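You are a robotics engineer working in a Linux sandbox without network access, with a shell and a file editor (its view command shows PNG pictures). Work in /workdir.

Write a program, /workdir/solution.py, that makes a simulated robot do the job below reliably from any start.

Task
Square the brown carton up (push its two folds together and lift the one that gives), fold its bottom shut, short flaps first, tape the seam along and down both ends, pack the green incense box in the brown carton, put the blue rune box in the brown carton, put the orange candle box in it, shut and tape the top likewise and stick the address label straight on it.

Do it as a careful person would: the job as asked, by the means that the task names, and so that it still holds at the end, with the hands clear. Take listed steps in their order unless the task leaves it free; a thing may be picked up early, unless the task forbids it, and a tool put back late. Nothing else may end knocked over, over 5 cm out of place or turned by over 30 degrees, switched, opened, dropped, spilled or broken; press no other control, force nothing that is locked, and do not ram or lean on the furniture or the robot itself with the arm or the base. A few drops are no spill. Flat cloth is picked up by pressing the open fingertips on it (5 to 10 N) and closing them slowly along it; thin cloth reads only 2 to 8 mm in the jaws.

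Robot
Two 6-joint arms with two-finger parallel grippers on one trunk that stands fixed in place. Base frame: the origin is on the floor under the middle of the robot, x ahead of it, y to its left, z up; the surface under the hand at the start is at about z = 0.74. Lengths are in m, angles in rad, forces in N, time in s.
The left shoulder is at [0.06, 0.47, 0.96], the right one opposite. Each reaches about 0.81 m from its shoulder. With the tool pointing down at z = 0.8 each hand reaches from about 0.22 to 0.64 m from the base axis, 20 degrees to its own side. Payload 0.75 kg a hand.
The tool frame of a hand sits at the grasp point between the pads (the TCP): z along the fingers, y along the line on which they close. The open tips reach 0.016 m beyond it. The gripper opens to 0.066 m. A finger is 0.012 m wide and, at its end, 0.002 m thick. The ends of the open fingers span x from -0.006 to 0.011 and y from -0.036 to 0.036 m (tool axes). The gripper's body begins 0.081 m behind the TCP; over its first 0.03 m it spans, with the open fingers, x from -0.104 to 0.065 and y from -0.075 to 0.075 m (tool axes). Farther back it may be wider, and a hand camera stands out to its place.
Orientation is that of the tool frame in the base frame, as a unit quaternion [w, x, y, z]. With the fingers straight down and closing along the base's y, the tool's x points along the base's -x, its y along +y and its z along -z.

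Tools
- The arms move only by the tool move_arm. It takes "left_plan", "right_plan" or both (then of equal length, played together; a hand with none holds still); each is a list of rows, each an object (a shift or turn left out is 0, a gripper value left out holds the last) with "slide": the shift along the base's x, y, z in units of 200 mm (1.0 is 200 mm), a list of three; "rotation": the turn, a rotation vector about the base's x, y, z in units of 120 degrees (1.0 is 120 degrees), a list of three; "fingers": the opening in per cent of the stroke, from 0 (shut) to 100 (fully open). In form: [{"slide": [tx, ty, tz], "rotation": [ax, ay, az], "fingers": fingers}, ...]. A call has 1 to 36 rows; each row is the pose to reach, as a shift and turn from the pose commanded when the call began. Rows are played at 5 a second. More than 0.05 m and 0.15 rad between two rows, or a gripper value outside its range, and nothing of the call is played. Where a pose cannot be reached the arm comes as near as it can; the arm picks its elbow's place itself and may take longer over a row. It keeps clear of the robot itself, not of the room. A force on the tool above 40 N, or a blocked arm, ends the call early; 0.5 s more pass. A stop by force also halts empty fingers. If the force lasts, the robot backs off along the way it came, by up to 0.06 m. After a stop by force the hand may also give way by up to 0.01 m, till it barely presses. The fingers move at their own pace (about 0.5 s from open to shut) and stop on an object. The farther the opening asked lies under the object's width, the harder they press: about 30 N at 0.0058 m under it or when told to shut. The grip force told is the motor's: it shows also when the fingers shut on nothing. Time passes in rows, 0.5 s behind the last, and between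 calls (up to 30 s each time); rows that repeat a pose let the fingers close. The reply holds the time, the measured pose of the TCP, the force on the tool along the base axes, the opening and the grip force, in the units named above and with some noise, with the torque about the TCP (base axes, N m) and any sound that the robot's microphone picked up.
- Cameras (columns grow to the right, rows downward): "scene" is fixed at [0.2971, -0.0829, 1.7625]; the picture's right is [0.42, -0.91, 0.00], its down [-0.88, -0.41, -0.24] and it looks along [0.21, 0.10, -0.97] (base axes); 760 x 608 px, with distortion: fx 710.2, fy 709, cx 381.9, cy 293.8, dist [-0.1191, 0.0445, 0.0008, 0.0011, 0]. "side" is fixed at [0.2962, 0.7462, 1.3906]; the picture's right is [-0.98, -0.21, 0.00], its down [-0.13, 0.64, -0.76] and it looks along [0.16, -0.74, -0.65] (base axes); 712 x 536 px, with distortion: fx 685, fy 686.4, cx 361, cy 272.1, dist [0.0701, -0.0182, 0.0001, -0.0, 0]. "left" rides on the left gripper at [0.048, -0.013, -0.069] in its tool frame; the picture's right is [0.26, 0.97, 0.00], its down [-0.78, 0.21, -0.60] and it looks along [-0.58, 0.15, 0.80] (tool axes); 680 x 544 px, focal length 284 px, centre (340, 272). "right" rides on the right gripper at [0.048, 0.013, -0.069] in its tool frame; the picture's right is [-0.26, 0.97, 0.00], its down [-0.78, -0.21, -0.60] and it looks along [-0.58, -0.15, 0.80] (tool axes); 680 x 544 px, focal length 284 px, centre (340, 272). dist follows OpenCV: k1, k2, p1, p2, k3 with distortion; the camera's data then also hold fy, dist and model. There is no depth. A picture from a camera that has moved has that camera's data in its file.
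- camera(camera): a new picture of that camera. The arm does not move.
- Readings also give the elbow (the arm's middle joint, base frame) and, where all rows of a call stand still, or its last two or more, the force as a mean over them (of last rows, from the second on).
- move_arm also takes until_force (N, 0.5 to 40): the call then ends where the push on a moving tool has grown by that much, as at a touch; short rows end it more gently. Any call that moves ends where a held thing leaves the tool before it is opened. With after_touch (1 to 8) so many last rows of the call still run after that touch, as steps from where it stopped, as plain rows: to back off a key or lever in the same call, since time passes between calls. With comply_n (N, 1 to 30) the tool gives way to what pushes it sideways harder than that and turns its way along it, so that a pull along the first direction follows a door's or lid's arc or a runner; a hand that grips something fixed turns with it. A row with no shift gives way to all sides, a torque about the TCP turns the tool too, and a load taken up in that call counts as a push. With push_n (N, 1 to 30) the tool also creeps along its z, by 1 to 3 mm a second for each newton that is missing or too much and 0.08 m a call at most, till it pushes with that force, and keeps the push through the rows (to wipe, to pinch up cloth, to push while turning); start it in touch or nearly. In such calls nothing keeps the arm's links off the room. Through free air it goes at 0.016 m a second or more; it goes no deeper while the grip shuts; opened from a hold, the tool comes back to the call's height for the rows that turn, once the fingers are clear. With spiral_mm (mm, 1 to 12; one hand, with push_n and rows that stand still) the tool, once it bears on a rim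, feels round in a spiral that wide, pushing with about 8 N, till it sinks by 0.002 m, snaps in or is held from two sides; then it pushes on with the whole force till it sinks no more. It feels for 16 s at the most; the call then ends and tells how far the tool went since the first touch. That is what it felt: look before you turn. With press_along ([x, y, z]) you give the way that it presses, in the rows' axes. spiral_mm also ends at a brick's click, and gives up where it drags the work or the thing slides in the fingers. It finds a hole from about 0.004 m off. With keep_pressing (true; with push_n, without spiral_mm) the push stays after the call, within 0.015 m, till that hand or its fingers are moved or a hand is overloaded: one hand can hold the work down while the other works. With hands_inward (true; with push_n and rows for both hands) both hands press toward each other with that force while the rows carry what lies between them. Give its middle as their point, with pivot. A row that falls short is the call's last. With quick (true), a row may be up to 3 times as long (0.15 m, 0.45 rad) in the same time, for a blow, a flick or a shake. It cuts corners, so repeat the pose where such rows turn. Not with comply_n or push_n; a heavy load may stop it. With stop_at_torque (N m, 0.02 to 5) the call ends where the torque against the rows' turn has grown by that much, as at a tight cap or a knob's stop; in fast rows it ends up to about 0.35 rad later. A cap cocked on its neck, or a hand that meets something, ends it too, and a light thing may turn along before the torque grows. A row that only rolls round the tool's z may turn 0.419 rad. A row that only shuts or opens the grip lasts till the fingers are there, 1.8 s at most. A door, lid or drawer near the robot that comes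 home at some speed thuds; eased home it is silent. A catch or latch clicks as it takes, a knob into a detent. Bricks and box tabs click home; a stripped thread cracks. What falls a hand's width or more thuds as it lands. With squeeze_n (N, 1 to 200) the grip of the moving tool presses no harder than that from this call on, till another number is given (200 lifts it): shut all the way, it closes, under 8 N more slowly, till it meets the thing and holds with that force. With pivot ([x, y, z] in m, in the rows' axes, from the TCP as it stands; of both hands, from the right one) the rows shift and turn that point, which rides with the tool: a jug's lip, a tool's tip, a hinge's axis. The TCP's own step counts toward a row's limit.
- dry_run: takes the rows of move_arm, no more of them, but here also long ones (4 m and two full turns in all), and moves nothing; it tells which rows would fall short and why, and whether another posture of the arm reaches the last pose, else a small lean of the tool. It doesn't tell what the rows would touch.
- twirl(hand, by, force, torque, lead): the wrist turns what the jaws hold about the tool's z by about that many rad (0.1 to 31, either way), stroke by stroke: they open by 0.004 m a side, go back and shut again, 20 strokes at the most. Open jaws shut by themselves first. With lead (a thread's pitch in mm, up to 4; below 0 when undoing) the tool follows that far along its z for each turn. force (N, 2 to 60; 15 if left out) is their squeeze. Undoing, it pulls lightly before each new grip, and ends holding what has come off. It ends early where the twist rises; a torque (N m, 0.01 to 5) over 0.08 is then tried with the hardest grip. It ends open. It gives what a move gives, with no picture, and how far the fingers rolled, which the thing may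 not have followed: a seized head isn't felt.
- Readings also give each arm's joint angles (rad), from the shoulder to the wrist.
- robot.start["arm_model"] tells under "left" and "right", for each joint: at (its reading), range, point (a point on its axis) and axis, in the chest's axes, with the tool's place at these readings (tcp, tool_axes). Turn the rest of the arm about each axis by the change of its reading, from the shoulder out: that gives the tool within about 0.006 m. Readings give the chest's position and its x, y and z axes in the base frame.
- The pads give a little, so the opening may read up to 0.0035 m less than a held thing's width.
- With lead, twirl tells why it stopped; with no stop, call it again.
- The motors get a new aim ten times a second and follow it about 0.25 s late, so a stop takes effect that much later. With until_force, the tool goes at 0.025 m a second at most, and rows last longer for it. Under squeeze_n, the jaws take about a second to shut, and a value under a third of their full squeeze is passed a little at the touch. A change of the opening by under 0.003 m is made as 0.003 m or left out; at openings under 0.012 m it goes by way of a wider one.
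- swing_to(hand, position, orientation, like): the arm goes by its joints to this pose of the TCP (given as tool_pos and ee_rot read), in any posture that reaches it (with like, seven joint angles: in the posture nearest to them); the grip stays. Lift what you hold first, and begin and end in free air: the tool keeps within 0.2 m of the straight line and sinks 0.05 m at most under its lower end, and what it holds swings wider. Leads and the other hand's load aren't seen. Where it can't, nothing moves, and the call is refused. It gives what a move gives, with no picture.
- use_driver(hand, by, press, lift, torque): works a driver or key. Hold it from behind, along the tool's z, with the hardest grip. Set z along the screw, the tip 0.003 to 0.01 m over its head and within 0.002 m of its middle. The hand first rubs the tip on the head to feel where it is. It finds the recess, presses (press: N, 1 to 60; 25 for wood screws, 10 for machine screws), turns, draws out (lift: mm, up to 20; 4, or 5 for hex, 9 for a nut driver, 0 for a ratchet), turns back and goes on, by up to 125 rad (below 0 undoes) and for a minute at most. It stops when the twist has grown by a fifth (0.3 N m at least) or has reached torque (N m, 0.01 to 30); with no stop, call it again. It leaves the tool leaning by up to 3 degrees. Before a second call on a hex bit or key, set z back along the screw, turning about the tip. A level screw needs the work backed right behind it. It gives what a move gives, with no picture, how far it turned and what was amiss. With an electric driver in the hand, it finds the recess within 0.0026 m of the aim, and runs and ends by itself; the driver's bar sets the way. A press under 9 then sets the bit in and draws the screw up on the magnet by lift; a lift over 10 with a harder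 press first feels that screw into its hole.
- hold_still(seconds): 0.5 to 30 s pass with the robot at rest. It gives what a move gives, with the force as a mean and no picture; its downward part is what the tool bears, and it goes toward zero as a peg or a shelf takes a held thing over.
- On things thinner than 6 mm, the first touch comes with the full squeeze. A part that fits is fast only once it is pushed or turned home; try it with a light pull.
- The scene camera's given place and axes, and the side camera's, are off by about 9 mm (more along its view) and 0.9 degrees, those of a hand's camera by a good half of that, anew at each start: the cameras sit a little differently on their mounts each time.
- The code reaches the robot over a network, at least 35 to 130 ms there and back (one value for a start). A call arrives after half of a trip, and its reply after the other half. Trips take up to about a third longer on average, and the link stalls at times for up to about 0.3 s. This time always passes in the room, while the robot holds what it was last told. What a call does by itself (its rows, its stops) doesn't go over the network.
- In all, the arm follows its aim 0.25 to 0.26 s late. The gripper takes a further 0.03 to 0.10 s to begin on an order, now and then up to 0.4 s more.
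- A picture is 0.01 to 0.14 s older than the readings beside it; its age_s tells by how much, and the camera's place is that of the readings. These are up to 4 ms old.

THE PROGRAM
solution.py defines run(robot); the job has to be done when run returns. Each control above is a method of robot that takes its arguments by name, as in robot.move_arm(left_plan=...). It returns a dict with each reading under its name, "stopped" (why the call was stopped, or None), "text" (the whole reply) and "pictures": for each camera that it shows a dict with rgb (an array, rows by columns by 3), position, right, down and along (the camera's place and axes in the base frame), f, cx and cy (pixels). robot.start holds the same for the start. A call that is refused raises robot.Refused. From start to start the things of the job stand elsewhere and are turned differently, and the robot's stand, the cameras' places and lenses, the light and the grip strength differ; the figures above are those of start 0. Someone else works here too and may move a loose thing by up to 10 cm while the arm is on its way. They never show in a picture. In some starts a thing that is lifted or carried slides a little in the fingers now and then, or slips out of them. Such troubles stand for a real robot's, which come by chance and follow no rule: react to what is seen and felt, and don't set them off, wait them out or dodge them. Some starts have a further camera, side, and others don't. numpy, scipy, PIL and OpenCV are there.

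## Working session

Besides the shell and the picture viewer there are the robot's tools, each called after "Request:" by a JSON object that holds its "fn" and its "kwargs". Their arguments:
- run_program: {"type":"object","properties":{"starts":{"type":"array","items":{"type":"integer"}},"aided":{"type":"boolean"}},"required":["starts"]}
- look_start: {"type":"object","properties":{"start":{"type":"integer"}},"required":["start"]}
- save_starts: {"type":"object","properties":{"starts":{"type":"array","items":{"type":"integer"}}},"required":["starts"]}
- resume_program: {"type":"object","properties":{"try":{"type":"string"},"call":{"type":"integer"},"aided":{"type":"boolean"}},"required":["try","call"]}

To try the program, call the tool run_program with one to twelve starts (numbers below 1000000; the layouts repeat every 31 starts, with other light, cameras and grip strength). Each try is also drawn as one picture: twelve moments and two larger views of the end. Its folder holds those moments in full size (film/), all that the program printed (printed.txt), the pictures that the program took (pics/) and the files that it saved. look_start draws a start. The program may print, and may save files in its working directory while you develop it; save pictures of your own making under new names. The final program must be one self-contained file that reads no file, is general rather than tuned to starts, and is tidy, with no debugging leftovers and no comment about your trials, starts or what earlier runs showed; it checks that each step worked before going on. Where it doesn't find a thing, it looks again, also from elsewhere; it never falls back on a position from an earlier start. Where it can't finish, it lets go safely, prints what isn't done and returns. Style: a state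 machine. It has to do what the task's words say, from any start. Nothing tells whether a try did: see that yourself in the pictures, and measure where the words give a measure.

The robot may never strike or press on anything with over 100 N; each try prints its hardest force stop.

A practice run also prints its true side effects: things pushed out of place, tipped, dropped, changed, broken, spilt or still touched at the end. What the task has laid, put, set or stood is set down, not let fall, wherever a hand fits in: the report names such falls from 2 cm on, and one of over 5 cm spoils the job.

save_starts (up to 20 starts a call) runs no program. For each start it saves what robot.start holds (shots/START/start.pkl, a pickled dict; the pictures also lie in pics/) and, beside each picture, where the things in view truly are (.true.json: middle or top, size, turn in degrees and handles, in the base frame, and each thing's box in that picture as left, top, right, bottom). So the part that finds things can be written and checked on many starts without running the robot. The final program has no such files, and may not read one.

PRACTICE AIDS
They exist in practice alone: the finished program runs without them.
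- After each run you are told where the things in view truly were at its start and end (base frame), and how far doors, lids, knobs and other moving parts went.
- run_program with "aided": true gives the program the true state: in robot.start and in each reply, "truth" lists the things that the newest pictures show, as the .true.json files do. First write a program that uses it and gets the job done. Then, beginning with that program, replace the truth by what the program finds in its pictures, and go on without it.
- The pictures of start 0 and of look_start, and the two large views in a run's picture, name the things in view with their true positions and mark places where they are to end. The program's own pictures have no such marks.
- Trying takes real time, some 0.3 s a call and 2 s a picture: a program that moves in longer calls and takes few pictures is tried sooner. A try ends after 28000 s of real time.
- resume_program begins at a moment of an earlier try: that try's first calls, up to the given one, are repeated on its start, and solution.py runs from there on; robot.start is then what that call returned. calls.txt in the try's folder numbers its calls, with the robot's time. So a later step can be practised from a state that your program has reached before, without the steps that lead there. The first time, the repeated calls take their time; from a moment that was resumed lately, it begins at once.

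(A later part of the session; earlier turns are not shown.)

```bash
cd /workdir && wc -l p/*.py && cat p/g_carton.py
```

```text
   240 p/a_math.py
   247 p/b_things.py
   293 p/c_sight.py
   253 p/d_motion.py
   123 p/e_plan.py
   314 p/f_cell.py
   435 p/g_carton.py
   348 p/h_tape.py
   265 p/i_pack.py
   213 p/j_job.py
   116 p/z_dbg.py
  2847 total


# ------------------------------------------------------------------ handling the carton

DRIFTS = (0.06, 0.1)            # the carton may be slid this far to the right while it is squared
SHEARED = 120                   # from this angle between them the walls spring back to square
LONG_FLAP = {"left": "far", "right": "near"}        # which hand works on which
FLAT_MIDDLE = Pose(-X * WIDTH / 2)


def squaring(arm, ground, slide, level=0.0, begun=0.0):
    """One hand's steps to square the flat carton, in stages. The left holds its fold down, the right lifts the other.

    The walls are taken well past square, as they spring back. The level is that of the table for this hand.
    """
    table = ground.moved(Z * (TABLE + level))

    def at(skew, force=0.0, ease_off=0.0):
        swing, rock = rad(min(skew, 88)), rad(max(skew - 88, 0))
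        drift = -X * (slide * (1 - math.cos(swing)) + ease_off)
        right = vec(-LENGTH / 2 - WIDTH * math.cos(swing), 0, WIDTH * math.sin(swing))
        left = vec(LENGTH * (math.cos(rock) - 0.5), 0, LENGTH * math.sin(rock))
        push = unit(left - right) * force * (skew > begun - 8)
        if arm.side < 0:
            lean = np.interp(skew, (100, 135), (18, 30))
            return touch(table, right + drift + Z * (0.0028 + ease_off * 0.3), aim(0, lean), FORE_CORNER, push)
        lean, down = np.interp(skew, (35, 88), (16, 46)), np.interp(skew, (10, 40, 80, 85), (3, 1.5, 1.5, 0))
        return touch(table, left + drift + Z * 0.0125 * math.sin(rad(lean)), aim(180, lean), FORE_CORNER,
                     -push * (1, 1, min(1, rock * 10)) - Z * down)

    def closing(*skews):
        return [at(skew, np.interp(skew, (2, 3, 6, 7.5, 24, 35, 50, 80, 130, 135), (8, 9, 13.5, 15, 15, 8, 4, 2, 2, 5)))
                for skew in np.r_[skews]]

    out, first, last = ground.R @ X * arm.side, at(2), at(88, 0, 0.012)
    easing = [at(skew, np.interp(skew, (88, 105, 133, 135), (0, 0.5, 0.5, 3)), np.interp(skew, (88, 105), (0.012, 0)))
              for skew in np.r_[135:88:-2]]
    return {"beside": [first.moved(out * 0.01 + Z * 0.035), first.moved(out * 0.009)], "touch": [first],
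            "press": closing(2, 3), "break": closing(slice(4, 7), slice(7.5, 25, 1.5), slice(26, 37, 2)),
            "swing": closing(slice(38, 135, 2), 135, 135) + easing,
            "leave": [last, last.moved(out * 0.02 + Z * 0.015), last.moved(out * 0.035 + Z * 0.07)]}


def hinge(name, angle):
    """A flap's frame on the carton's top: x along its crease, y out of its outer face, z to its free edge."""
    turn, half = {"near": (0, WIDTH), "left": (-90, LENGTH), "far": (180, WIDTH), "right": (90, LENGTH)}[name]
    return Pose(R=Rz(rad(turn))) @ Pose((0, (half + BOARD) / 2, HINGE[name] - HEIGHT / 2), Rx(rad(angle)))


def on_flap(top, name, angle, axes, force=0.0, along=0.0, up=0.058, face=1, at=TIP):
    """The step that presses a fingertip on the outer face (1) or the inner one (-1) of a flap at that angle."""
    flap = hinge(name, angle)
    return touch(top, flap @ vec(along, face * BOARD / 2, up), axes, at, -flap.R[:, 1] * face * force)


def inward(arm):
    """The heading, on the carton, from an arm's side to its middle."""
    return 90 + 90 * arm.side


class CartonWork(Cell):
    """Squaring the carton, turning it about and folding its flaps."""

    def __init__(self, robot):
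        super().__init__(robot)
        self.fold_bias = 0.0            # how much higher than usual the right hand takes its fold

    @property
    def footing(self):
        """The pose on the floor under the carton's middle."""
        return flat_pose(*self.carton.middle.p[:2], self.carton.ground.yaw)

    def merit_at(self, ground, plan, *arguments):
        """How well a plan would go with the carton at that place."""
        kept = self.carton.ground
        self.carton.put(ground)
        worth = merit(plan, *arguments)
        self.carton.put(kept)
        return worth

    def station(self, aside=0.0):
        """Where the carton stands for folding and packing."""
        return flat_pose(max(0.42, self.edge + 0.09), aside, rad(90))

    def depth(self):
        """How far ahead the middle of the lying carton should be."""
        return min(0.465, self.leaflet.ground.p[0] - 0.145) if self.leaflet in self.things else 0.465

    def tilted(self, footing, angle, lift=0.0):
        """The carton's middle when it is rolled about its length by an angle, its lowest edge so far over the table."""
        height = HALF_WIDTH * abs(math.sin(angle)) + self.carton.foot * math.cos(angle)
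        return footing @ Pose(Z * (TABLE + height + lift), Rx(angle))

    def rolling(self, start, end, angles, lift):
        """Frames of the carton's middle as it is lifted a little, taken to another footing and angle and set down."""
        middle = [self.tilted(start.toward(end, t), np.interp(t, (0, 1), angles), lift) for t in np.linspace(0, 1, 9)]
        return [self.tilted(start, angles[0])] + middle + [self.tilted(end, angles[1])]

    # -------------------------------------------------------------- flat

    def flat_room(self, grounds):
        """How far the flat carton's outline stays from everything else at these places."""
        rim = Solid(FLAT_MIDDLE.moved(Z * (TABLE + 0.005)), (LENGTH + WIDTH + BOARD, 2 * ON_FLAPS, 0))
        return self.room_for(rim, grounds, self.carton)

    def squaring_ways(self, drift):
        def make(arm):
            stages = squaring(arm, self.carton.ground, drift)
            return [step for steps in stages.values() for step in steps[:-1:8] + steps[-1:]]

        return self.plan_both(make, [()], moving=[self.carton])

    def squaring_merit(self, ground, drift):
        """How well the carton can be squared from there, and then stood up."""
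        squared = ground @ Pose(X * (WIDTH / 2 * math.cos(rad(self.carton.skew)) - drift - 0.015))
        worth = min((self.flat_room([ground]) + 0.008) / 0.015, (ground.p[0] - self.edge) / 0.06)
        for place, *plan in ((ground, self.squaring_ways, drift), (squared, self.standing_ways)):
            worth = min(worth, self.merit_at(place, *plan)) if worth > 0 else worth
        return worth

    def berth(self):
        """A better place to square the carton than where it lies, if there is one and it is needed; else None."""
        def place(ahead, aside, turn):
            return flat_pose(self.depth() + ahead, aside, rad(90 + turn))

        ground = self.carton.ground
        here = max(self.squaring_merit(ground, drift) for drift in DRIFTS) if abs(wrap(ground.yaw - rad(90))) < rad(13) else -1
        if here > 0.6:
            return None
        options = around((0, -0.02, 0.02, -0.04), np.r_[-0.025:0.1:0.012], (0, 8, -8), DRIFTS)
        best, worth = best_of(options, lambda *option: self.squaring_merit(place(*option[:3]), option[3]),
                              strays((0, 0.05, 0, DRIFTS[0]), (4, 1.5, 0.015, 1)))
        shift, turn = ground.gap(place(*best[:3]))
        return None if here > (0 if shift < 0.015 and turn < rad(3) else max(0, worth - 0.3)) else place(*best[:3])

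    def line_up(self, end):
        """Slide the flat carton to another place under two fingertips."""
        carton = self.carton
        start, finish = carton.ground @ FLAT_MIDDLE, end @ FLAT_MIDDLE

        def slide(ahead, aside):
            return [start.toward(finish, t).moved(vec(ahead, aside, 0) * math.sin(math.pi * t)) for t in np.linspace(0, 1, 9)]

        middles = slide(*max(around((0, -0.025, 0.025, -0.05), (0, -0.025, 0.025)), key=lambda bulge: min(
            self.flat_room([middle @ FLAT_MIDDLE.inv() for middle in slide(*bulge)[2:]]), 0.008) - 0.05 * norm(bulge)))

        def make(arm, heading, lean):
            points = [middle @ vec(arm.side * 0.09, 0, TABLE + 0.012) for middle in middles]
            steps = [touch(Pose(), point, aim(heading * arm.side, lean), REAR_CORNER,
                           -Z * 7 + (point - before) / max(norm(point - before), 0.002) * 2.5)
                     for before, point in zip(points[:1] + points, points + points[-1:])]
            return [steps[0].moved(Z * 0.03), steps[0].moved(0)] + steps + [steps[-1].moved(0), steps[-1].moved(Z * 0.03)]

        ways = self.plan_both(make, around((-60, -80, -40), (20, 30, 10)), touching=[carton])
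        self.approach(ways, 0)
        self.confirm(carton)
        self.follow({arm: way.steps[1:] for arm, way in ways.items()}, 0.008)
        carton.put(end)
        self.watch()

    def square(self):
        """Push the folds together. Taken too low the right one does not give, taken too high the finger slips over it."""
        carton, left, right = self.carton, self.left, self.right
        drift = max(DRIFTS, key=partial(self.squaring_merit, carton.ground))
        self.approach(self.squaring_ways(drift), 0)
        self.confirm(carton)
        beside = {arm: squaring(arm, carton.ground, drift)["beside"][-1] for arm in self.arms}
        levels = self.feel(beside, TABLE, REAR_CORNER)
        levels[right] += self.fold_bias
        stages = {arm: squaring(arm, carton.ground, drift, levels[arm], carton.skew) for arm in self.arms}

        def stage(name, pace):
            """Tells how much farther apart than meant the fingertips then are."""
            self.follow({arm: stages[arm][name] for arm in self.arms}, pace)
            return norm(left.pose @ FORE_CORNER - right.pose @ FORE_CORNER) - norm(left.aim @ FORE_CORNER - right.aim @ FORE_CORNER)

        self.follow({arm: stages[arm]["beside"][1:] for arm in self.arms})
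        self.settle(right, within=0.0006)
        stage("touch", 0.003)
        gap = stage("press", 0.01)
        if gap > -0.012:
            gap = stage("break", 0.01)
        if abs(gap) > 0.012:
            self.fold_bias += math.copysign(0.0013, gap)
            if gap > 0:
                self.follow({arm: [Step(step.pose, step.force * 0.6, step.at).moved(0) for step in stages[arm]["break"][::-4]]
                             for arm in self.arms}, 0.01)
            self.follow({arm: stages[arm]["beside"][:1] for arm in self.arms}, 0.01)
            raise Trouble("the carton has stayed flat")
        carton.put(carton.ground @ Pose(-X * (drift + 0.005)))
        stage("swing", 0.01)
        stage("leave", 0.01)
        self.watch(skew=(80, 30))

    # -------------------------------------------------------------- turning

    def standing_ways(self):
        """Ways to carry the carton to its station by the short flaps. One that stands already is sheared there till it is true."""
        carton = self.carton
        frames = self.rolling(self.footing, self.station(), (-math.pi / 2 * carton.lying, 0), 0.01)
        skews = np.interp(range(len(frames)), (1, 9), (90 if carton.lying else carton.skew, 90))
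        places = list(zip(frames, skews))
        if not carton.lying:
            places[-1:-1] = [(frames[-2] @ Pose(R=Rz(rad(90 - skew))), skew) for skew in (100, 110, SHEARED, SHEARED, 105, 90)]

        def make(arm, lean, across, roll):
            end, splay = Pose(X * arm.side * LENGTH / 2), np.interp(range(len(places)), (1, 5), (carton.flap(arm.hand), -22))
            grip = Pose(R=Rz(rad(90 * arm.side))) @ Pose((0, across, 0.055), aim(90, lean, roll))
            steps = [Step(frame @ end @ Pose(Z * HEIGHT / 2, Rz(rad(skew - 90))) @ end.inv() @ hinge(arm.hand, angle) @ grip, Z * 0.4)
                     for (frame, skew), angle in zip(places, splay)]
            return [steps[0].backed(0.046)] + steps + [steps[-1].backed(0.045)]

        leans = (25, 15, 32, 38, 45) if carton.lying else (0, 15, -15)
        return self.plan_both(make, around(leans, (-0.015, 0, 0.015, 0.03), (180, 172, 188)),
                              strays((leans[0], -0.015 * carton.lying, 180), (0.004, 1, 0.008)), moving=[carton], opening=0.04)

    def stand(self):
        """Take the carton by the short flaps of its open end and stand it with that end up."""
        carton = self.carton
        paths = self.come_to(carton, self.standing_ways(), 0.04)
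        self.follow({arm: steps[1:2] for arm, steps in paths.items()}, 0.015)
        self.grip(self.arms, 0)
        if min(arm.width for arm in self.arms) < 0.001:
            raise Trouble("a hand has missed its flap")
        carton.stand()
        carton.put(self.station())
        carton.expect(skew=(90, 0))
        self.follow({arm: steps[2:-2] for arm, steps in paths.items()}, 0.012)
        self.settle(*self.arms)
        self.follow({arm: steps[-2:-1] for arm, steps in paths.items()}, 0.003)
        self.grip(self.arms, STROKE)
        self.follow({arm: steps[-1:] for arm, steps in paths.items()})
        self.watch(skew=(90, 0) if carton.bottom_shut else (85, 6), left=(-5, 12), right=(-5, 12), near=(0, 4), far=(0, 4))

    def swept_room(self, footings):
        """How far the foot of the standing carton stays from everything else at these places."""
        return self.room_for(Solid(Z * (TABLE + 0.005), (2 * HALF_LENGTH, 2 * HALF_WIDTH, 0)), footings, self.carton)

    def turning_ways(self, end):
        """Ways to slide the standing carton to a footing with two opposite corners caught between the open fingers."""
        def footings():
            return [self.footing.toward(end, t) for t in np.linspace(0, 1, 7)]

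        def make(arm, swivel, lean):
            corner, heading = vec(HALF_LENGTH, -HALF_WIDTH, 0) * arm.side, inward(arm) - 45
            point = corner + Rz(rad(heading - swivel)) @ X * STROKE / 2 + Z * (TABLE + self.carton.foot + 0.02)
            steps = [touch(footing, point, aim(heading + swivel, lean), FORE_CORNER, -unit(corner) * 2.5)
                     for footing in footings()]
            return ([steps[0].backed(0.04), steps[0].backed(0.004)] + steps
                    + [steps[-1], steps[-1].backed(0.004), steps[-1].backed(0.04)])

        if self.swept_room(footings()[2:]) < min(0.004, self.swept_room([self.footing])):
            raise Trouble("there is no room to turn the carton")
        return self.plan_both(make, around((0, 12, -12, 22, -22), (45, 35, 55, 27)), strays((0, 45), (0.003, 0.002)),
                              moving=[self.carton], opening=STROKE)

    def handle(self, paths):
        """Close in on the carton with both open hands and move it."""
        self.follow({arm: steps[1:3] for arm, steps in paths.items()}, 0.006)
        self.follow({arm: steps[3:] for arm, steps in paths.items()}, 0.008)

    def turn(self, end):
        paths = self.come_to(self.carton, self.turning_ways(end), STROKE)
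        self.carton.put(end)
        self.handle(paths)
        self.watch()

    def place_for(self, plan, options, place, cost):
        """None if the plan goes well where the carton stands, else the best place to turn it to first."""
        def value(*option):
            worth = self.merit_at(place(*option), plan)
            return min(worth, merit(self.turning_ways, place(*option)) + 0.3) if worth > 0 else worth

        here = merit(plan)
        if here > 0.6:
            return None
        best, worth = best_of(options, value, cost)
        return None if here > max(0, worth - 0.3) else place(*best)

    def tipping_ways(self, end):
        """Ways to lay the carton down, clamped by its end walls between the open fingertips, which stand nearly square to them."""
        def make(arm, azimuth, slant):
            axes = Rx(-rad(azimuth)) @ aim(inward(arm), 90 - slant)
            point = vec(arm.side * HALF_LENGTH, 0.03, min(0.01, 0.038 - 0.0345 * math.sin(rad(azimuth))))
            frames = self.rolling(self.footing, end, (0, math.pi / 2), 0.012)
            steps = [touch(frame, point, axes, FORE_CORNER, -X * arm.side * 7) for frame in frames]
            first, last = frames[0].R @ X * arm.side, frames[-1].R @ X * arm.side
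            return [steps[0].moved(first * 0.016), steps[0].moved(0)] + steps + [steps[-1].moved(0), steps[-1].moved(last * 0.016)]

        return self.plan_both(make, around((50, 65, 35, 80, 20), (12, 15, 8)), strays((50, 12), (0.002, 0.005)),
                              moving=[self.carton], opening=STROKE)

    def tipping_end(self):
        """The best place to lay the carton down from where it stands."""
        def place(ahead, aside):
            return flat_pose(self.depth() + ahead, aside, rad(90))

        best, _ = best_of(around((0, -0.02), (0, -0.025, 0.025, -0.05, 0.05, -0.075)),
                              lambda *option: merit(self.tipping_ways, place(*option)), strays(0, (8, 2)))
        return place(*best)

    def tipping_place(self):
        def plan():
            if abs(wrap(self.carton.ground.yaw - rad(90))) > rad(15):
                raise Trouble("the carton is turned the wrong way for tipping")
            return self.tipping_ways(self.tipping_end())

        return self.place_for(plan, around((0, -0.03, 0.03, -0.06)), self.station, strays(0, [2]))

    def tip_over(self):
        """Lay the carton down with its taped end away from the robot."""
        carton, end = self.carton, self.tipping_end()
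        paths = self.come_to(carton, self.tipping_ways(end), STROKE)
        carton.bottom_shut, carton.taped = True, False
        carton.lay()
        carton.put(end)
        carton.expect(**{name: (0, 0) for name in carton.FLAPS})
        self.handle(paths)
        self.watch(**{name: (0, 6) for name in carton.FLAPS})

    # -------------------------------------------------------------- flaps

    def sweep(self, make, options, cost, opening=0.0):
        """Work on the flaps with the fingertips of both hands."""
        ways = self.plan_both(make, options, cost, moving=[self.carton], opening=opening)
        self.follow({arm: steps[1:] for arm, steps in self.come_to(self.carton, ways, opening).items()}, 0.01)

    def spread(self, names):
        """Bend two flaps, one for each hand, so far outwards that they stay out of the way."""
        carton = self.carton

        def make(arm, turn, lean):
            name = names[self.arms.index(arm)]
            start, axes = carton.flap(name), aim(inward(arm) + turn * arm.side, lean)
            steps = [on_flap(carton.top, name, angle, axes, np.interp(start - angle, (-4, 6, 62), (0, 1.5, 3.5)), face=-1)
                     for angle in np.linspace(start + 22, -90, 10)]
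            steps += [on_flap(carton.top, name, angle, axes, face=-1) for angle in (-75, -55, -35)]
            return [steps[0].moved(Z * 0.04)] + steps + [steps[-1].moved(Z * 0.05)]

        leans = (40, 30, 50) if "near" in names else (5, 15, 0)
        self.sweep(make, around((0, 20, -20, 40), leans), strays((0, leans[0]), (0.002, 0.004)))
        self.watch(**{name: (-43, 15) for name in names})

    def fold_short_flaps(self):
        """Press both short flaps in, well past level, as they spring back.

        A carton without a bottom shears at a touch, so there the fingers push squarely, and apart from each other.
        """
        carton = self.carton
        flattest, turns, opening = (45, (0, 15, -15, 30), 0) if carton.bottom_shut else (90, (0, -4, 4), 0.045)

        def make(arm, turn):
            def at(angle, force=0.0):
                axes = aim(inward(arm) + turn * arm.side, np.interp(angle, (0, 45, 90, 120), (flattest, 45, 45, 39)))
                corner = FORE_CORNER + (REAR_CORNER - FORE_CORNER) * np.interp(angle, (30, 60), (0, 1))
                return on_flap(carton.top, arm.hand, angle, axes, force, up=0.057, at=corner)

            start = carton.flap(arm.hand)
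            steps = [at(angle, np.interp(angle - start, (0, 10, 45), (0, 2.5, 5))) for angle in np.linspace(start - 18, 124, 14)]
            return steps + [at(angle) for angle in (120, 100, 80, 60)] + [at(60).moved(Z * 0.04)]

        self.sweep(make, around(turns), strays(0, [0.004 + opening / 2]), opening)
        self.watch(skew=(carton.skew, 0 if carton.bottom_shut else 2), left=(61, 20), right=(61, 20))

    def fold_long_flaps(self):
        """Bend the near flap over the short ones while the left hand holds these down, then the far one.

        Each is pinched by its end, as a push from the side would move the carton.
        """
        carton, left, right = self.carton, self.left, self.right
        leans = {}

        def pinch(arm, angle, down=0.0, lean=None):
            flap = carton.top @ hinge(LONG_FLAP[arm.hand], angle)
            pose = flap @ Pose((-0.085, 0, 0.05), aim(0, lean or leans[arm]))
            return Step(pose, -Z * down, pose.inv() @ flap @ (-X * 0.06))

        def pinching(arm, other=None):
            def make(lean):
                steps = [pinch(arm, angle, 0, lean) for angle in (carton.flap(LONG_FLAP[arm.hand]), 0, 35, 65, 38)]
                return [steps[0].backed(0.055)] + steps + [steps[-1].backed(0.06)]

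            way = self.plan(arm, make, around((60, 50, 70, 40)), strays(60, [0.004]), moving=[carton], opening=0.04, other=other)
            leans[arm] = way.option[0]
            return way

        def take(arm, to):
            begun = carton.flap(LONG_FLAP[arm.hand])
            self.follow({arm: [pinch(arm, begun)]}, 0.015)
            self.grip([arm], 0)
            if arm.width < 0.001:
                raise Trouble(f"the {arm.hand} hand has missed its flap")
            self.follow({arm: [pinch(arm, angle, 4) for angle in ramp(begun, to, 6)]})

        def holding(turn, tilt):
            def at(x, y, z, lean, force=0.0):
                step = touch(carton.top, vec(x, y, z), Rx(-rad(tilt)) @ aim(180 + turn, lean, 90), TIP + Y * 0.0345)
                return Step(step.pose, -Z * force)

            inside = min(-0.055, (hinge("right", carton.flap("right")) @ (Z * (FLAP - 0.009)))[0])
            return [at(inside, -0.008, 0.085, 28), at(inside, -0.008, 0.03, 25), at(-0.053, -0.008, -0.01, 22, 2),
                    at(-0.051, -0.016, 0.03, 22), at(-0.03, -0.022, 0.07, 24), at(0.02, -0.03, 0.13, 30)]

        hold = self.plan(left, holding, around((0, 6, 12), (0, 4, 8)), strays(0, (0.005, 0.006)), moving=[carton], opening=STROKE)
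        self.approach({right: pinching(right)}, 0.04)
        holds = self.come_to(carton, {left: hold}, STROKE)[left]
        take(right, min(carton.flap("near"), 0) * 0.2)
        self.follow({left: holds[1:2]})
        self.settle(left)
        self.follow({left: holds[2:3]}, 0.007)
        self.follow({right: [pinch(right, angle, 5) for angle in ramp(0, 50, 6)]})
        self.follow({left: holds[3:]}, 0.012)
        self.follow({right: [pinch(right, angle, 5) for angle in (55, 60, 65)]})
        carton.expect(skew=(90, 0), near=(65, 0), left=(87, 0), right=(87, 0))

        self.approach({left: pinching(left, right.balls())}, 0.04)
        take(left, 65)
        self.follow({arm: [pinch(arm, angle, 2) for angle in (55, 45, 38)] for arm in self.arms})
        self.grip(self.arms, 0.02)
        self.follow({arm: [pinch(arm, 38).backed(0.07)] for arm in self.arms})
        self.watch(near=(33, 25), far=(33, 25))

    def crease_long_flaps(self):
        """Press both long flaps well past level, so that they stay nearly shut."""
        carton = self.carton

        def make(arm, turn, lean):
            def at(angle, force=0.0):
                return on_flap(carton.top, LONG_FLAP[arm.hand], angle, aim(inward(arm) + turn, lean), force, -0.023)

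            steps = [at(angle, np.interp(angle, (28, 38, 75), (0, 1, 4))) for angle in np.linspace(10, 108, 11)]
            return steps + [at(angle) for angle in (100, 75, 50, 28)]

        self.sweep(make, around((-15, -5, -25, 8, -40), (50, 40, 60)), strays((-15, 50), (0.003, 0.004)))
        self.watch(near=(45, 25), far=(45, 25))
```

```bash
cd /workdir && cat p/f_cell.py
```

```text
# ------------------------------------------------------------------ the workplace

REST = vec(1.1, -0.45, 2.2, 0, 1.1, 0)
STUDIES = ((-10, 30, 0), (-20, 0, 0), (-50, 0, 0), (-50, 10, 90), (-50, 30, 0), (-50, 10, -90), (-80, 35, 0), (-90, 0, 0))
SURE = 0.6              # from this agreement on a thing counts as seen


def around(*axes):
    """All combinations of these values; the first of each axis is the one liked best."""
    return list(itertools.product(*axes))


def strays(best, weights):
    """A cost for options that grows with their distance from the best one."""
    return lambda *option: float(np.abs(np.subtract(option, best)) @ weights)


class Cell(Body):
    """The robot among its things: it finds them, keeps track of them and moves between them."""

    def __init__(self, robot):
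        super().__init__(robot)
        self.carton, self.gun, self.feeder, self.leaflet = Carton(), make_gun(), make_feeder(), make_leaflet()
        self.boxes, self.label = [Box(name) for name in BOXES], make_label()
        self.trays = [make_tray("order board", 0.19, 0.26), make_tray("tape gun board", 0.27, 0.34)]
        self.things = []                # those that stand at a known place
        self.edge = 0.2                 # of the table, towards the robot

    # -------------------------------------------------------------- getting about

    @property
    def table(self):
        return Solid((self.edge + 0.5, 0, TABLE - 0.05), (1, 3, 0.1))

    def surroundings(self, *but):
        """What must not be touched, but for the table."""
        room = [Solid((-0.12, 0, 0.73), (0.6, 1.6, 0.2)), Solid((self.edge + 0.7, 0, 1.2), (0.2, 3, 1)),
                Solid((0.5, -0.86, 1.2), (2, 0.2, 1))]
        return room + solids_of([thing for thing in self.things if thing not in but])

    def obstacles(self, *but):
        return [self.table] + self.surroundings(*but)

    def room_for(self, solid, places, *but):
        """How far the edges of a solid, taken to each of these places, stay from the surroundings."""
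        points = np.vstack([place @ solid.pose @ solid.edges(0.02)[0] for place in places])
        return min(other.distance(points).min() for other in self.surroundings(*but))

    def travel(self, arm, posture, opening=None, detours=([],)):
        postures = route(arm, posture, self.obstacles(), self.other(arm).balls(), opening, detours)
        self.pass_through(arm, postures, opening)

    def rest(self, *arms):
        for arm in arms or self.arms:
            if not arm.thing and np.abs(arm.goal - REST).max() > 0.01:
                self.travel(arm, REST)

    def room(self, arm, opening=0.0, touching=(), moving=(), other=None):
        """The clearance of postures, where fingertips may meet the table and some things, and others move along."""
        solids, touchable = self.surroundings(*touching, *moving), [self.table] + solids_of(touching)
        return lambda postures: clearance(arm.balls(postures, opening), solids, touchable, other)

    def plan(self, arm, make, options, cost=None, least=0.002, enough=0.015, bends=(1, -1), **around_it):
        way = best_way(arm, make, options, self.room(arm, **around_it), cost, least, enough, bends)
        if way is None:
            raise NoWay(f"the {arm.hand} arm has no way to do this")
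        return way

    def plan_both(self, make, options, cost=None, **around_it):
        """Ways for the two arms that run together; make takes the arm first."""
        found, other = {}, None
        for arm in self.arms:
            found[arm] = self.plan(arm, partial(make, arm), options, cost, other=other, **around_it)
            other = arm.balls(found[arm].postures, around_it.get("opening", 0.0))
        return found

    def approach(self, ways, opening):
        """Take arms to the starts of their ways."""
        for arm, way in ways.items():
            self.travel(arm, way.postures[0], opening)
        self.settle(*ways)

    def come_to(self, thing, ways, opening):
        """Approach a thing, make sure that it is still there and give each arm's steps for where exactly it is."""
        self.approach(ways, opening)
        self.confirm(thing, *(() if thing is self.carton else ways))
        return {arm: way.anew() for arm, way in ways.items()}

    def withdraw(self, arm):
        """Draw the fingers back from whatever they are at, as far as the arm can follow."""
        here, solids = Step(arm.aim), self.obstacles()
        for back, up in ((0.05, 0.04), (0.06, 0), (0.03, 0.02), (0, 0.05)):
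            end = here.backed(back).moved(Z * up)
            postures = arm.ik([step.pose for step in filled([here, end], [6])], np.sign(arm.goal[4]))
            room = clearance(arm.balls(postures), solids, (), self.other(arm).balls())
            if ease(np.vstack([arm.goal, postures])) > -0.1 and room[-1] >= min(room[0], 0.01):
                return self.follow({arm: [end]}, 0.01)

    # -------------------------------------------------------------- looking

    def glance(self, arm, target, distance, heading, lean, roll=0):
        """A picture from a hand's camera with the target just over the fingers, taken from about these angles."""
        ahead = arm.camera.mount @ (Rx(rad(20)) @ Z * distance)

        def pose(turn, tilt, farther):
            axes = aim((heading + turn) * arm.side, lean + tilt, roll * arm.side)
            return [Step(Pose(target - axes @ ahead, axes)).backed(farther)]

        solids, other = self.obstacles(), self.other(arm).balls()
        way = best_way(arm, pose, around((0, -15, 15, -30, 30), (0, 10, -10, 20, 35), (0, 0.05)),
                       lambda postures: clearance(arm.balls(postures, STROKE), solids, (), other),
                       strays((0, 0, 0), (0.004, 0.006, 2)), least=0.02, enough=0.03)
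        if way is None or arm.thing:
            return []
        self.travel(arm, way.postures[0], STROKE)
        return [self.picture(arm.camera)]

    def visit(self, arm, point, distance=0.26):
        """A picture of a place from the side of the arm's shoulder."""
        towards = point - arm.shoulder
        return self.glance(arm, point, distance, deg(math.atan2(towards[1], towards[0])) * arm.side, 10)

    def arm_for(self, thing):
        return self.left if thing.centre[1] > 0 else self.right

    def track(self, thing, views, spread=ROUGHLY, reaches=(12, 6, 3, 2)):
        """Correct a thing's pose from where it is thought to be; tells how well the pictures then agree."""
        thing.put(thing.ground, spread)
        fit([thing], views, self.things, reaches)
        return agreement(thing, views, self.things)

    def search(self, thing, views, near, reach, yaws=None, refine=None):
        """Look for a thing by its colours within reach of a point; tells how well the best find agrees."""
        yaws = ramp(0, thing.symmetry, rad(8)) if yaws is None else yaws
        finds = []
        beneath = [] if thing is self.carton else self.trays + [self.carton] * (thing in self.boxes)
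        others = [other for other in self.things if other not in beneath]
        for score, ground in candidates(thing, views[0], near, reach, yaws, solids_of(others, thing), self.edge):
            thing.put(ground)
            share = (refine or self.track)(thing, views)
            finds.append((share + score, share * (score > 0.1), thing.ground, [g.value.copy() for g in thing.guesses()[1:]]))
        _, share, ground, values = max(finds, key=lambda find: find[0])
        thing.put(ground)
        for guess, value in zip(thing.guesses()[1:], values):
            guess.value = value
        return share

    def find(self, thing, view, near=(0.5, 0), reach=0.7, yaws=None):
        """Find a thing in the scene camera's view, else from the hands, and count it among the known ones."""
        found = self.search(thing, [view], near, reach, yaws) > SURE
        for x, y in around((0.5, 0.35, 0.65), (0.4, -0.45, 0.05, -0.65)):
            if not found and max(abs(x - near[0]), abs(y - near[1])) < reach + 0.2:
                views = self.visit(self.left if y > 0 else self.right, vec(x, y, TABLE), 0.36)
                found = bool(views) and self.search(thing, views, (x, y), 0.2, yaws) > SURE
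        if not found:
            raise Trouble(f"the {thing.name} is not to be seen")
        if thing not in self.things:
            self.things.append(thing)

    def seat(self, thing):
        """Let a thing that has got to a new place rest on the table, unless a board may be under it."""
        foot = vec(*thing.centre[:2], TABLE)
        if thing is not self.feeder and all(tray in self.things and tray.solids()[0].distance(foot) > 0.001
                                            for tray in self.trays):
            thing.put(flat_pose(*thing.ground.p[:2], thing.ground.yaw, TABLE - TRAY))

    def spot(self, thing):
        """Make sure where a thing is, from the scene camera and from a hand; gives the views."""
        def is_there(view):
            return thing in self.things and agreement(thing, [view], self.things, reach=5) > SURE

        view = self.picture(self.scene)
        if not is_there(view):
            self.rest()
            view = self.picture(self.scene)
        if not is_there(view):
            self.find(thing, view)
            self.seat(thing)
        views = self.visit(self.arm_for(thing), thing.centre) or [view]
        if self.track(thing, views, CLOSELY, (8, 4, 2)) < SURE:
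            raise Trouble(f"the {thing.name} is not where it was")
        return views

    def confirm(self, thing, *arms):
        """A last look before touching a thing: follow it by millimetres, but give up if it has been moved.

        It is taken from these arms' hands, else from the scene camera and both hands.
        """
        before, cameras = thing.ground, [arm.camera for arm in arms or self.arms] + ([] if arms else [self.scene])
        share = self.track(thing, [self.picture(camera) for camera in cameras], CLOSELY, (8, 4, 2))
        if share < SURE * 0.7 or norm(thing.centre - before @ thing.ground.inv() @ thing.centre) > 0.012:
            thing.put(before)
            raise Trouble(f"the {thing.name} is not where it was")

    def orient_flat_carton(self, view):
        """Lying flat it has the same outline either way round; the slots between its flaps tell which it is."""
        carton, depths = self.carton, []
        grounds = [carton.ground, carton.ground @ flat_pose(-WIDTH, 0, math.pi)]
        across = np.array([[(LENGTH / 2 - WIDTH + x, y, TABLE + 0.011) for y in np.r_[-0.115:-0.06:8j, 0.06:0.115:8j]]
                           for x in np.r_[-0.012:0.012:25j]])
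        for ground in grounds:
            light = View.sample(view.light, view.project(ground @ across)).mean(1)
            depths.append(light.min() / np.median(light))
        carton.put(grounds[int(np.argmin(depths))])

    def survey(self):
        """Find everything, and learn from many views of it how the arms and cameras are off."""
        self.things = []
        view = self.picture(self.scene)
        self.edge = table_edge(view)
        if self.search(self.leaflet, [view], (self.edge + 0.47, 0), 0.15, np.radians(np.r_[-36:37:6])) > SURE / 2:
            self.things.append(self.leaflet)
        for thing in self.boxes + [self.feeder, self.gun]:
            self.find(thing, view)
        for tray, thing in zip(self.trays, (self.feeder, self.gun)):
            if self.search(tray, [view], thing.centre, 0.13) > SURE / 2:
                self.things.append(tray)
        self.find(self.carton, view, (0.45, 0), 0.25)
        self.orient_flat_carton(view)

        marks, tours = [self.carton, self.feeder] + self.boxes, []
        for arm in self.arms:
            tour = [v for angles in STUDIES for v in self.glance(arm, self.carton.centre + Y * arm.side * 0.05, 0.29, *angles)]
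            tour += [v for thing in marks[1:] + [self.gun] if self.arm_for(thing) is arm for v in self.visit(arm, thing.centre)]
            tours.append(tour)
            self.rest(arm)
        later = self.picture(self.scene)
        for thing in marks + [self.gun]:
            if agreement(thing, [later], self.things) < agreement(thing, [view], self.things) - 0.25:
                raise Trouble(f"the {thing.name} has been moved")
        self.calibrate([view], tours, marks)

    def calibrate(self, views, tours, marks):
        for tour in tours:
            for count, reaches in ((1, (45, 30, 18, 10, 6)), (2, (15, 8)), (4, (15, 8, 5)), (len(tour), (12, 6))):
                fit(marks, views + tour[:count], self.things, reaches, calibrate=True)
            views = views + tour
        fit([thing for thing in self.things if thing not in marks], views, self.things, (30, 15, 6))
        fit(self.things, views, self.things, (8, 4, 2.5, 2), calibrate=True)
        self.edge = table_edge(views[0])
        if min(np.median([agreement(self.carton, [view], self.things) for view in tour]) for tour in tours) < SURE:
            for guess in {guess for view in views for guess in view.guesses()}:
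                guess.value[:] = 0
            raise Trouble("the hands' pictures do not fit together")

    # -------------------------------------------------------------- the carton

    def scan(self, views, index, values, parts):
        """Set one of the carton's angles to the value at which the edges of these parts show best."""
        form = self.carton.form

        def score(value):
            form.value[index] = value
            return showing(self.carton, views, self.things, parts) - 4 * abs(value - form.expected[index]) / form.spread[index]

        form.value[index] = max(values, key=score)

    def read_carton(self, carton, views):
        """Fit the carton's pose and those of its angles that are in doubt."""
        form = carton.form
        form.value = form.expected.copy()
        self.track(carton, views, ROUGHLY, (24, 14, 8))
        for index in np.flatnonzero(form.spread > 5):
            values = np.arange(-96, 131, 4.0) if index else np.arange(2, 111, 4.0)
            values = values[np.abs(values - form.expected[index]) <= 3 * form.spread[index]]
            self.scan(views, index, values, [3 + index] if index else None)
        return self.track(carton, views, ROUGHLY, (8, 5, 3, 2))

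    def look_round(self):
        """Pictures of the carton from above and from both sides."""
        views = [view for arm in self.arms for view in self.glance(arm, self.carton.middle.p + Z * 0.03, 0.38, -75, 38)]
        return [self.picture(self.scene)] + views

    def locate(self, views, **angles):
        """Find the carton in pictures, of its angles these being in doubt; tells how well the pictures then agree."""
        carton = self.carton
        carton.expect(**angles)
        expected, ground = carton.guise, carton.ground
        share = self.read_carton(carton, views)
        if share < 0.72:
            kept = carton.ground, carton.form.value.copy()
            carton.form.value = carton.form.expected.copy()
            carton.put(ground)
            yaws = ground.yaw + np.radians(np.r_[-80:81:8])
            found = self.search(carton, views, carton.centre, 0.16, yaws, self.read_carton)
            if found < share:
                carton.put(kept[0])
                carton.form.value = kept[1]
            share = max(share, found)
        if share < SURE:
            carton.guise, carton.form.value = expected, carton.form.expected.copy()
        carton.expect()
        return share

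    def watch(self, **angles):
        """Look at the carton after working on it."""
        views = self.look_round()
        if self.locate(views, **angles) < SURE:
            raise Trouble("the carton is not as expected")
        return views

    def reread(self, guises):
        """Look at the carton when it may be in any of these guises, or near to one."""
        carton, views, finds = self.carton, self.look_round(), []
        for guise in guises:
            carton.guise = guise
            finds.append((self.locate(views, **carton.doubts()), carton.guise))
        share, carton.guise = max(finds, key=lambda find: find[0])
        if share < SURE:
            raise Trouble("the carton is not to be made out")
        if carton.skew < 10:
            self.orient_flat_carton(views[0])
```

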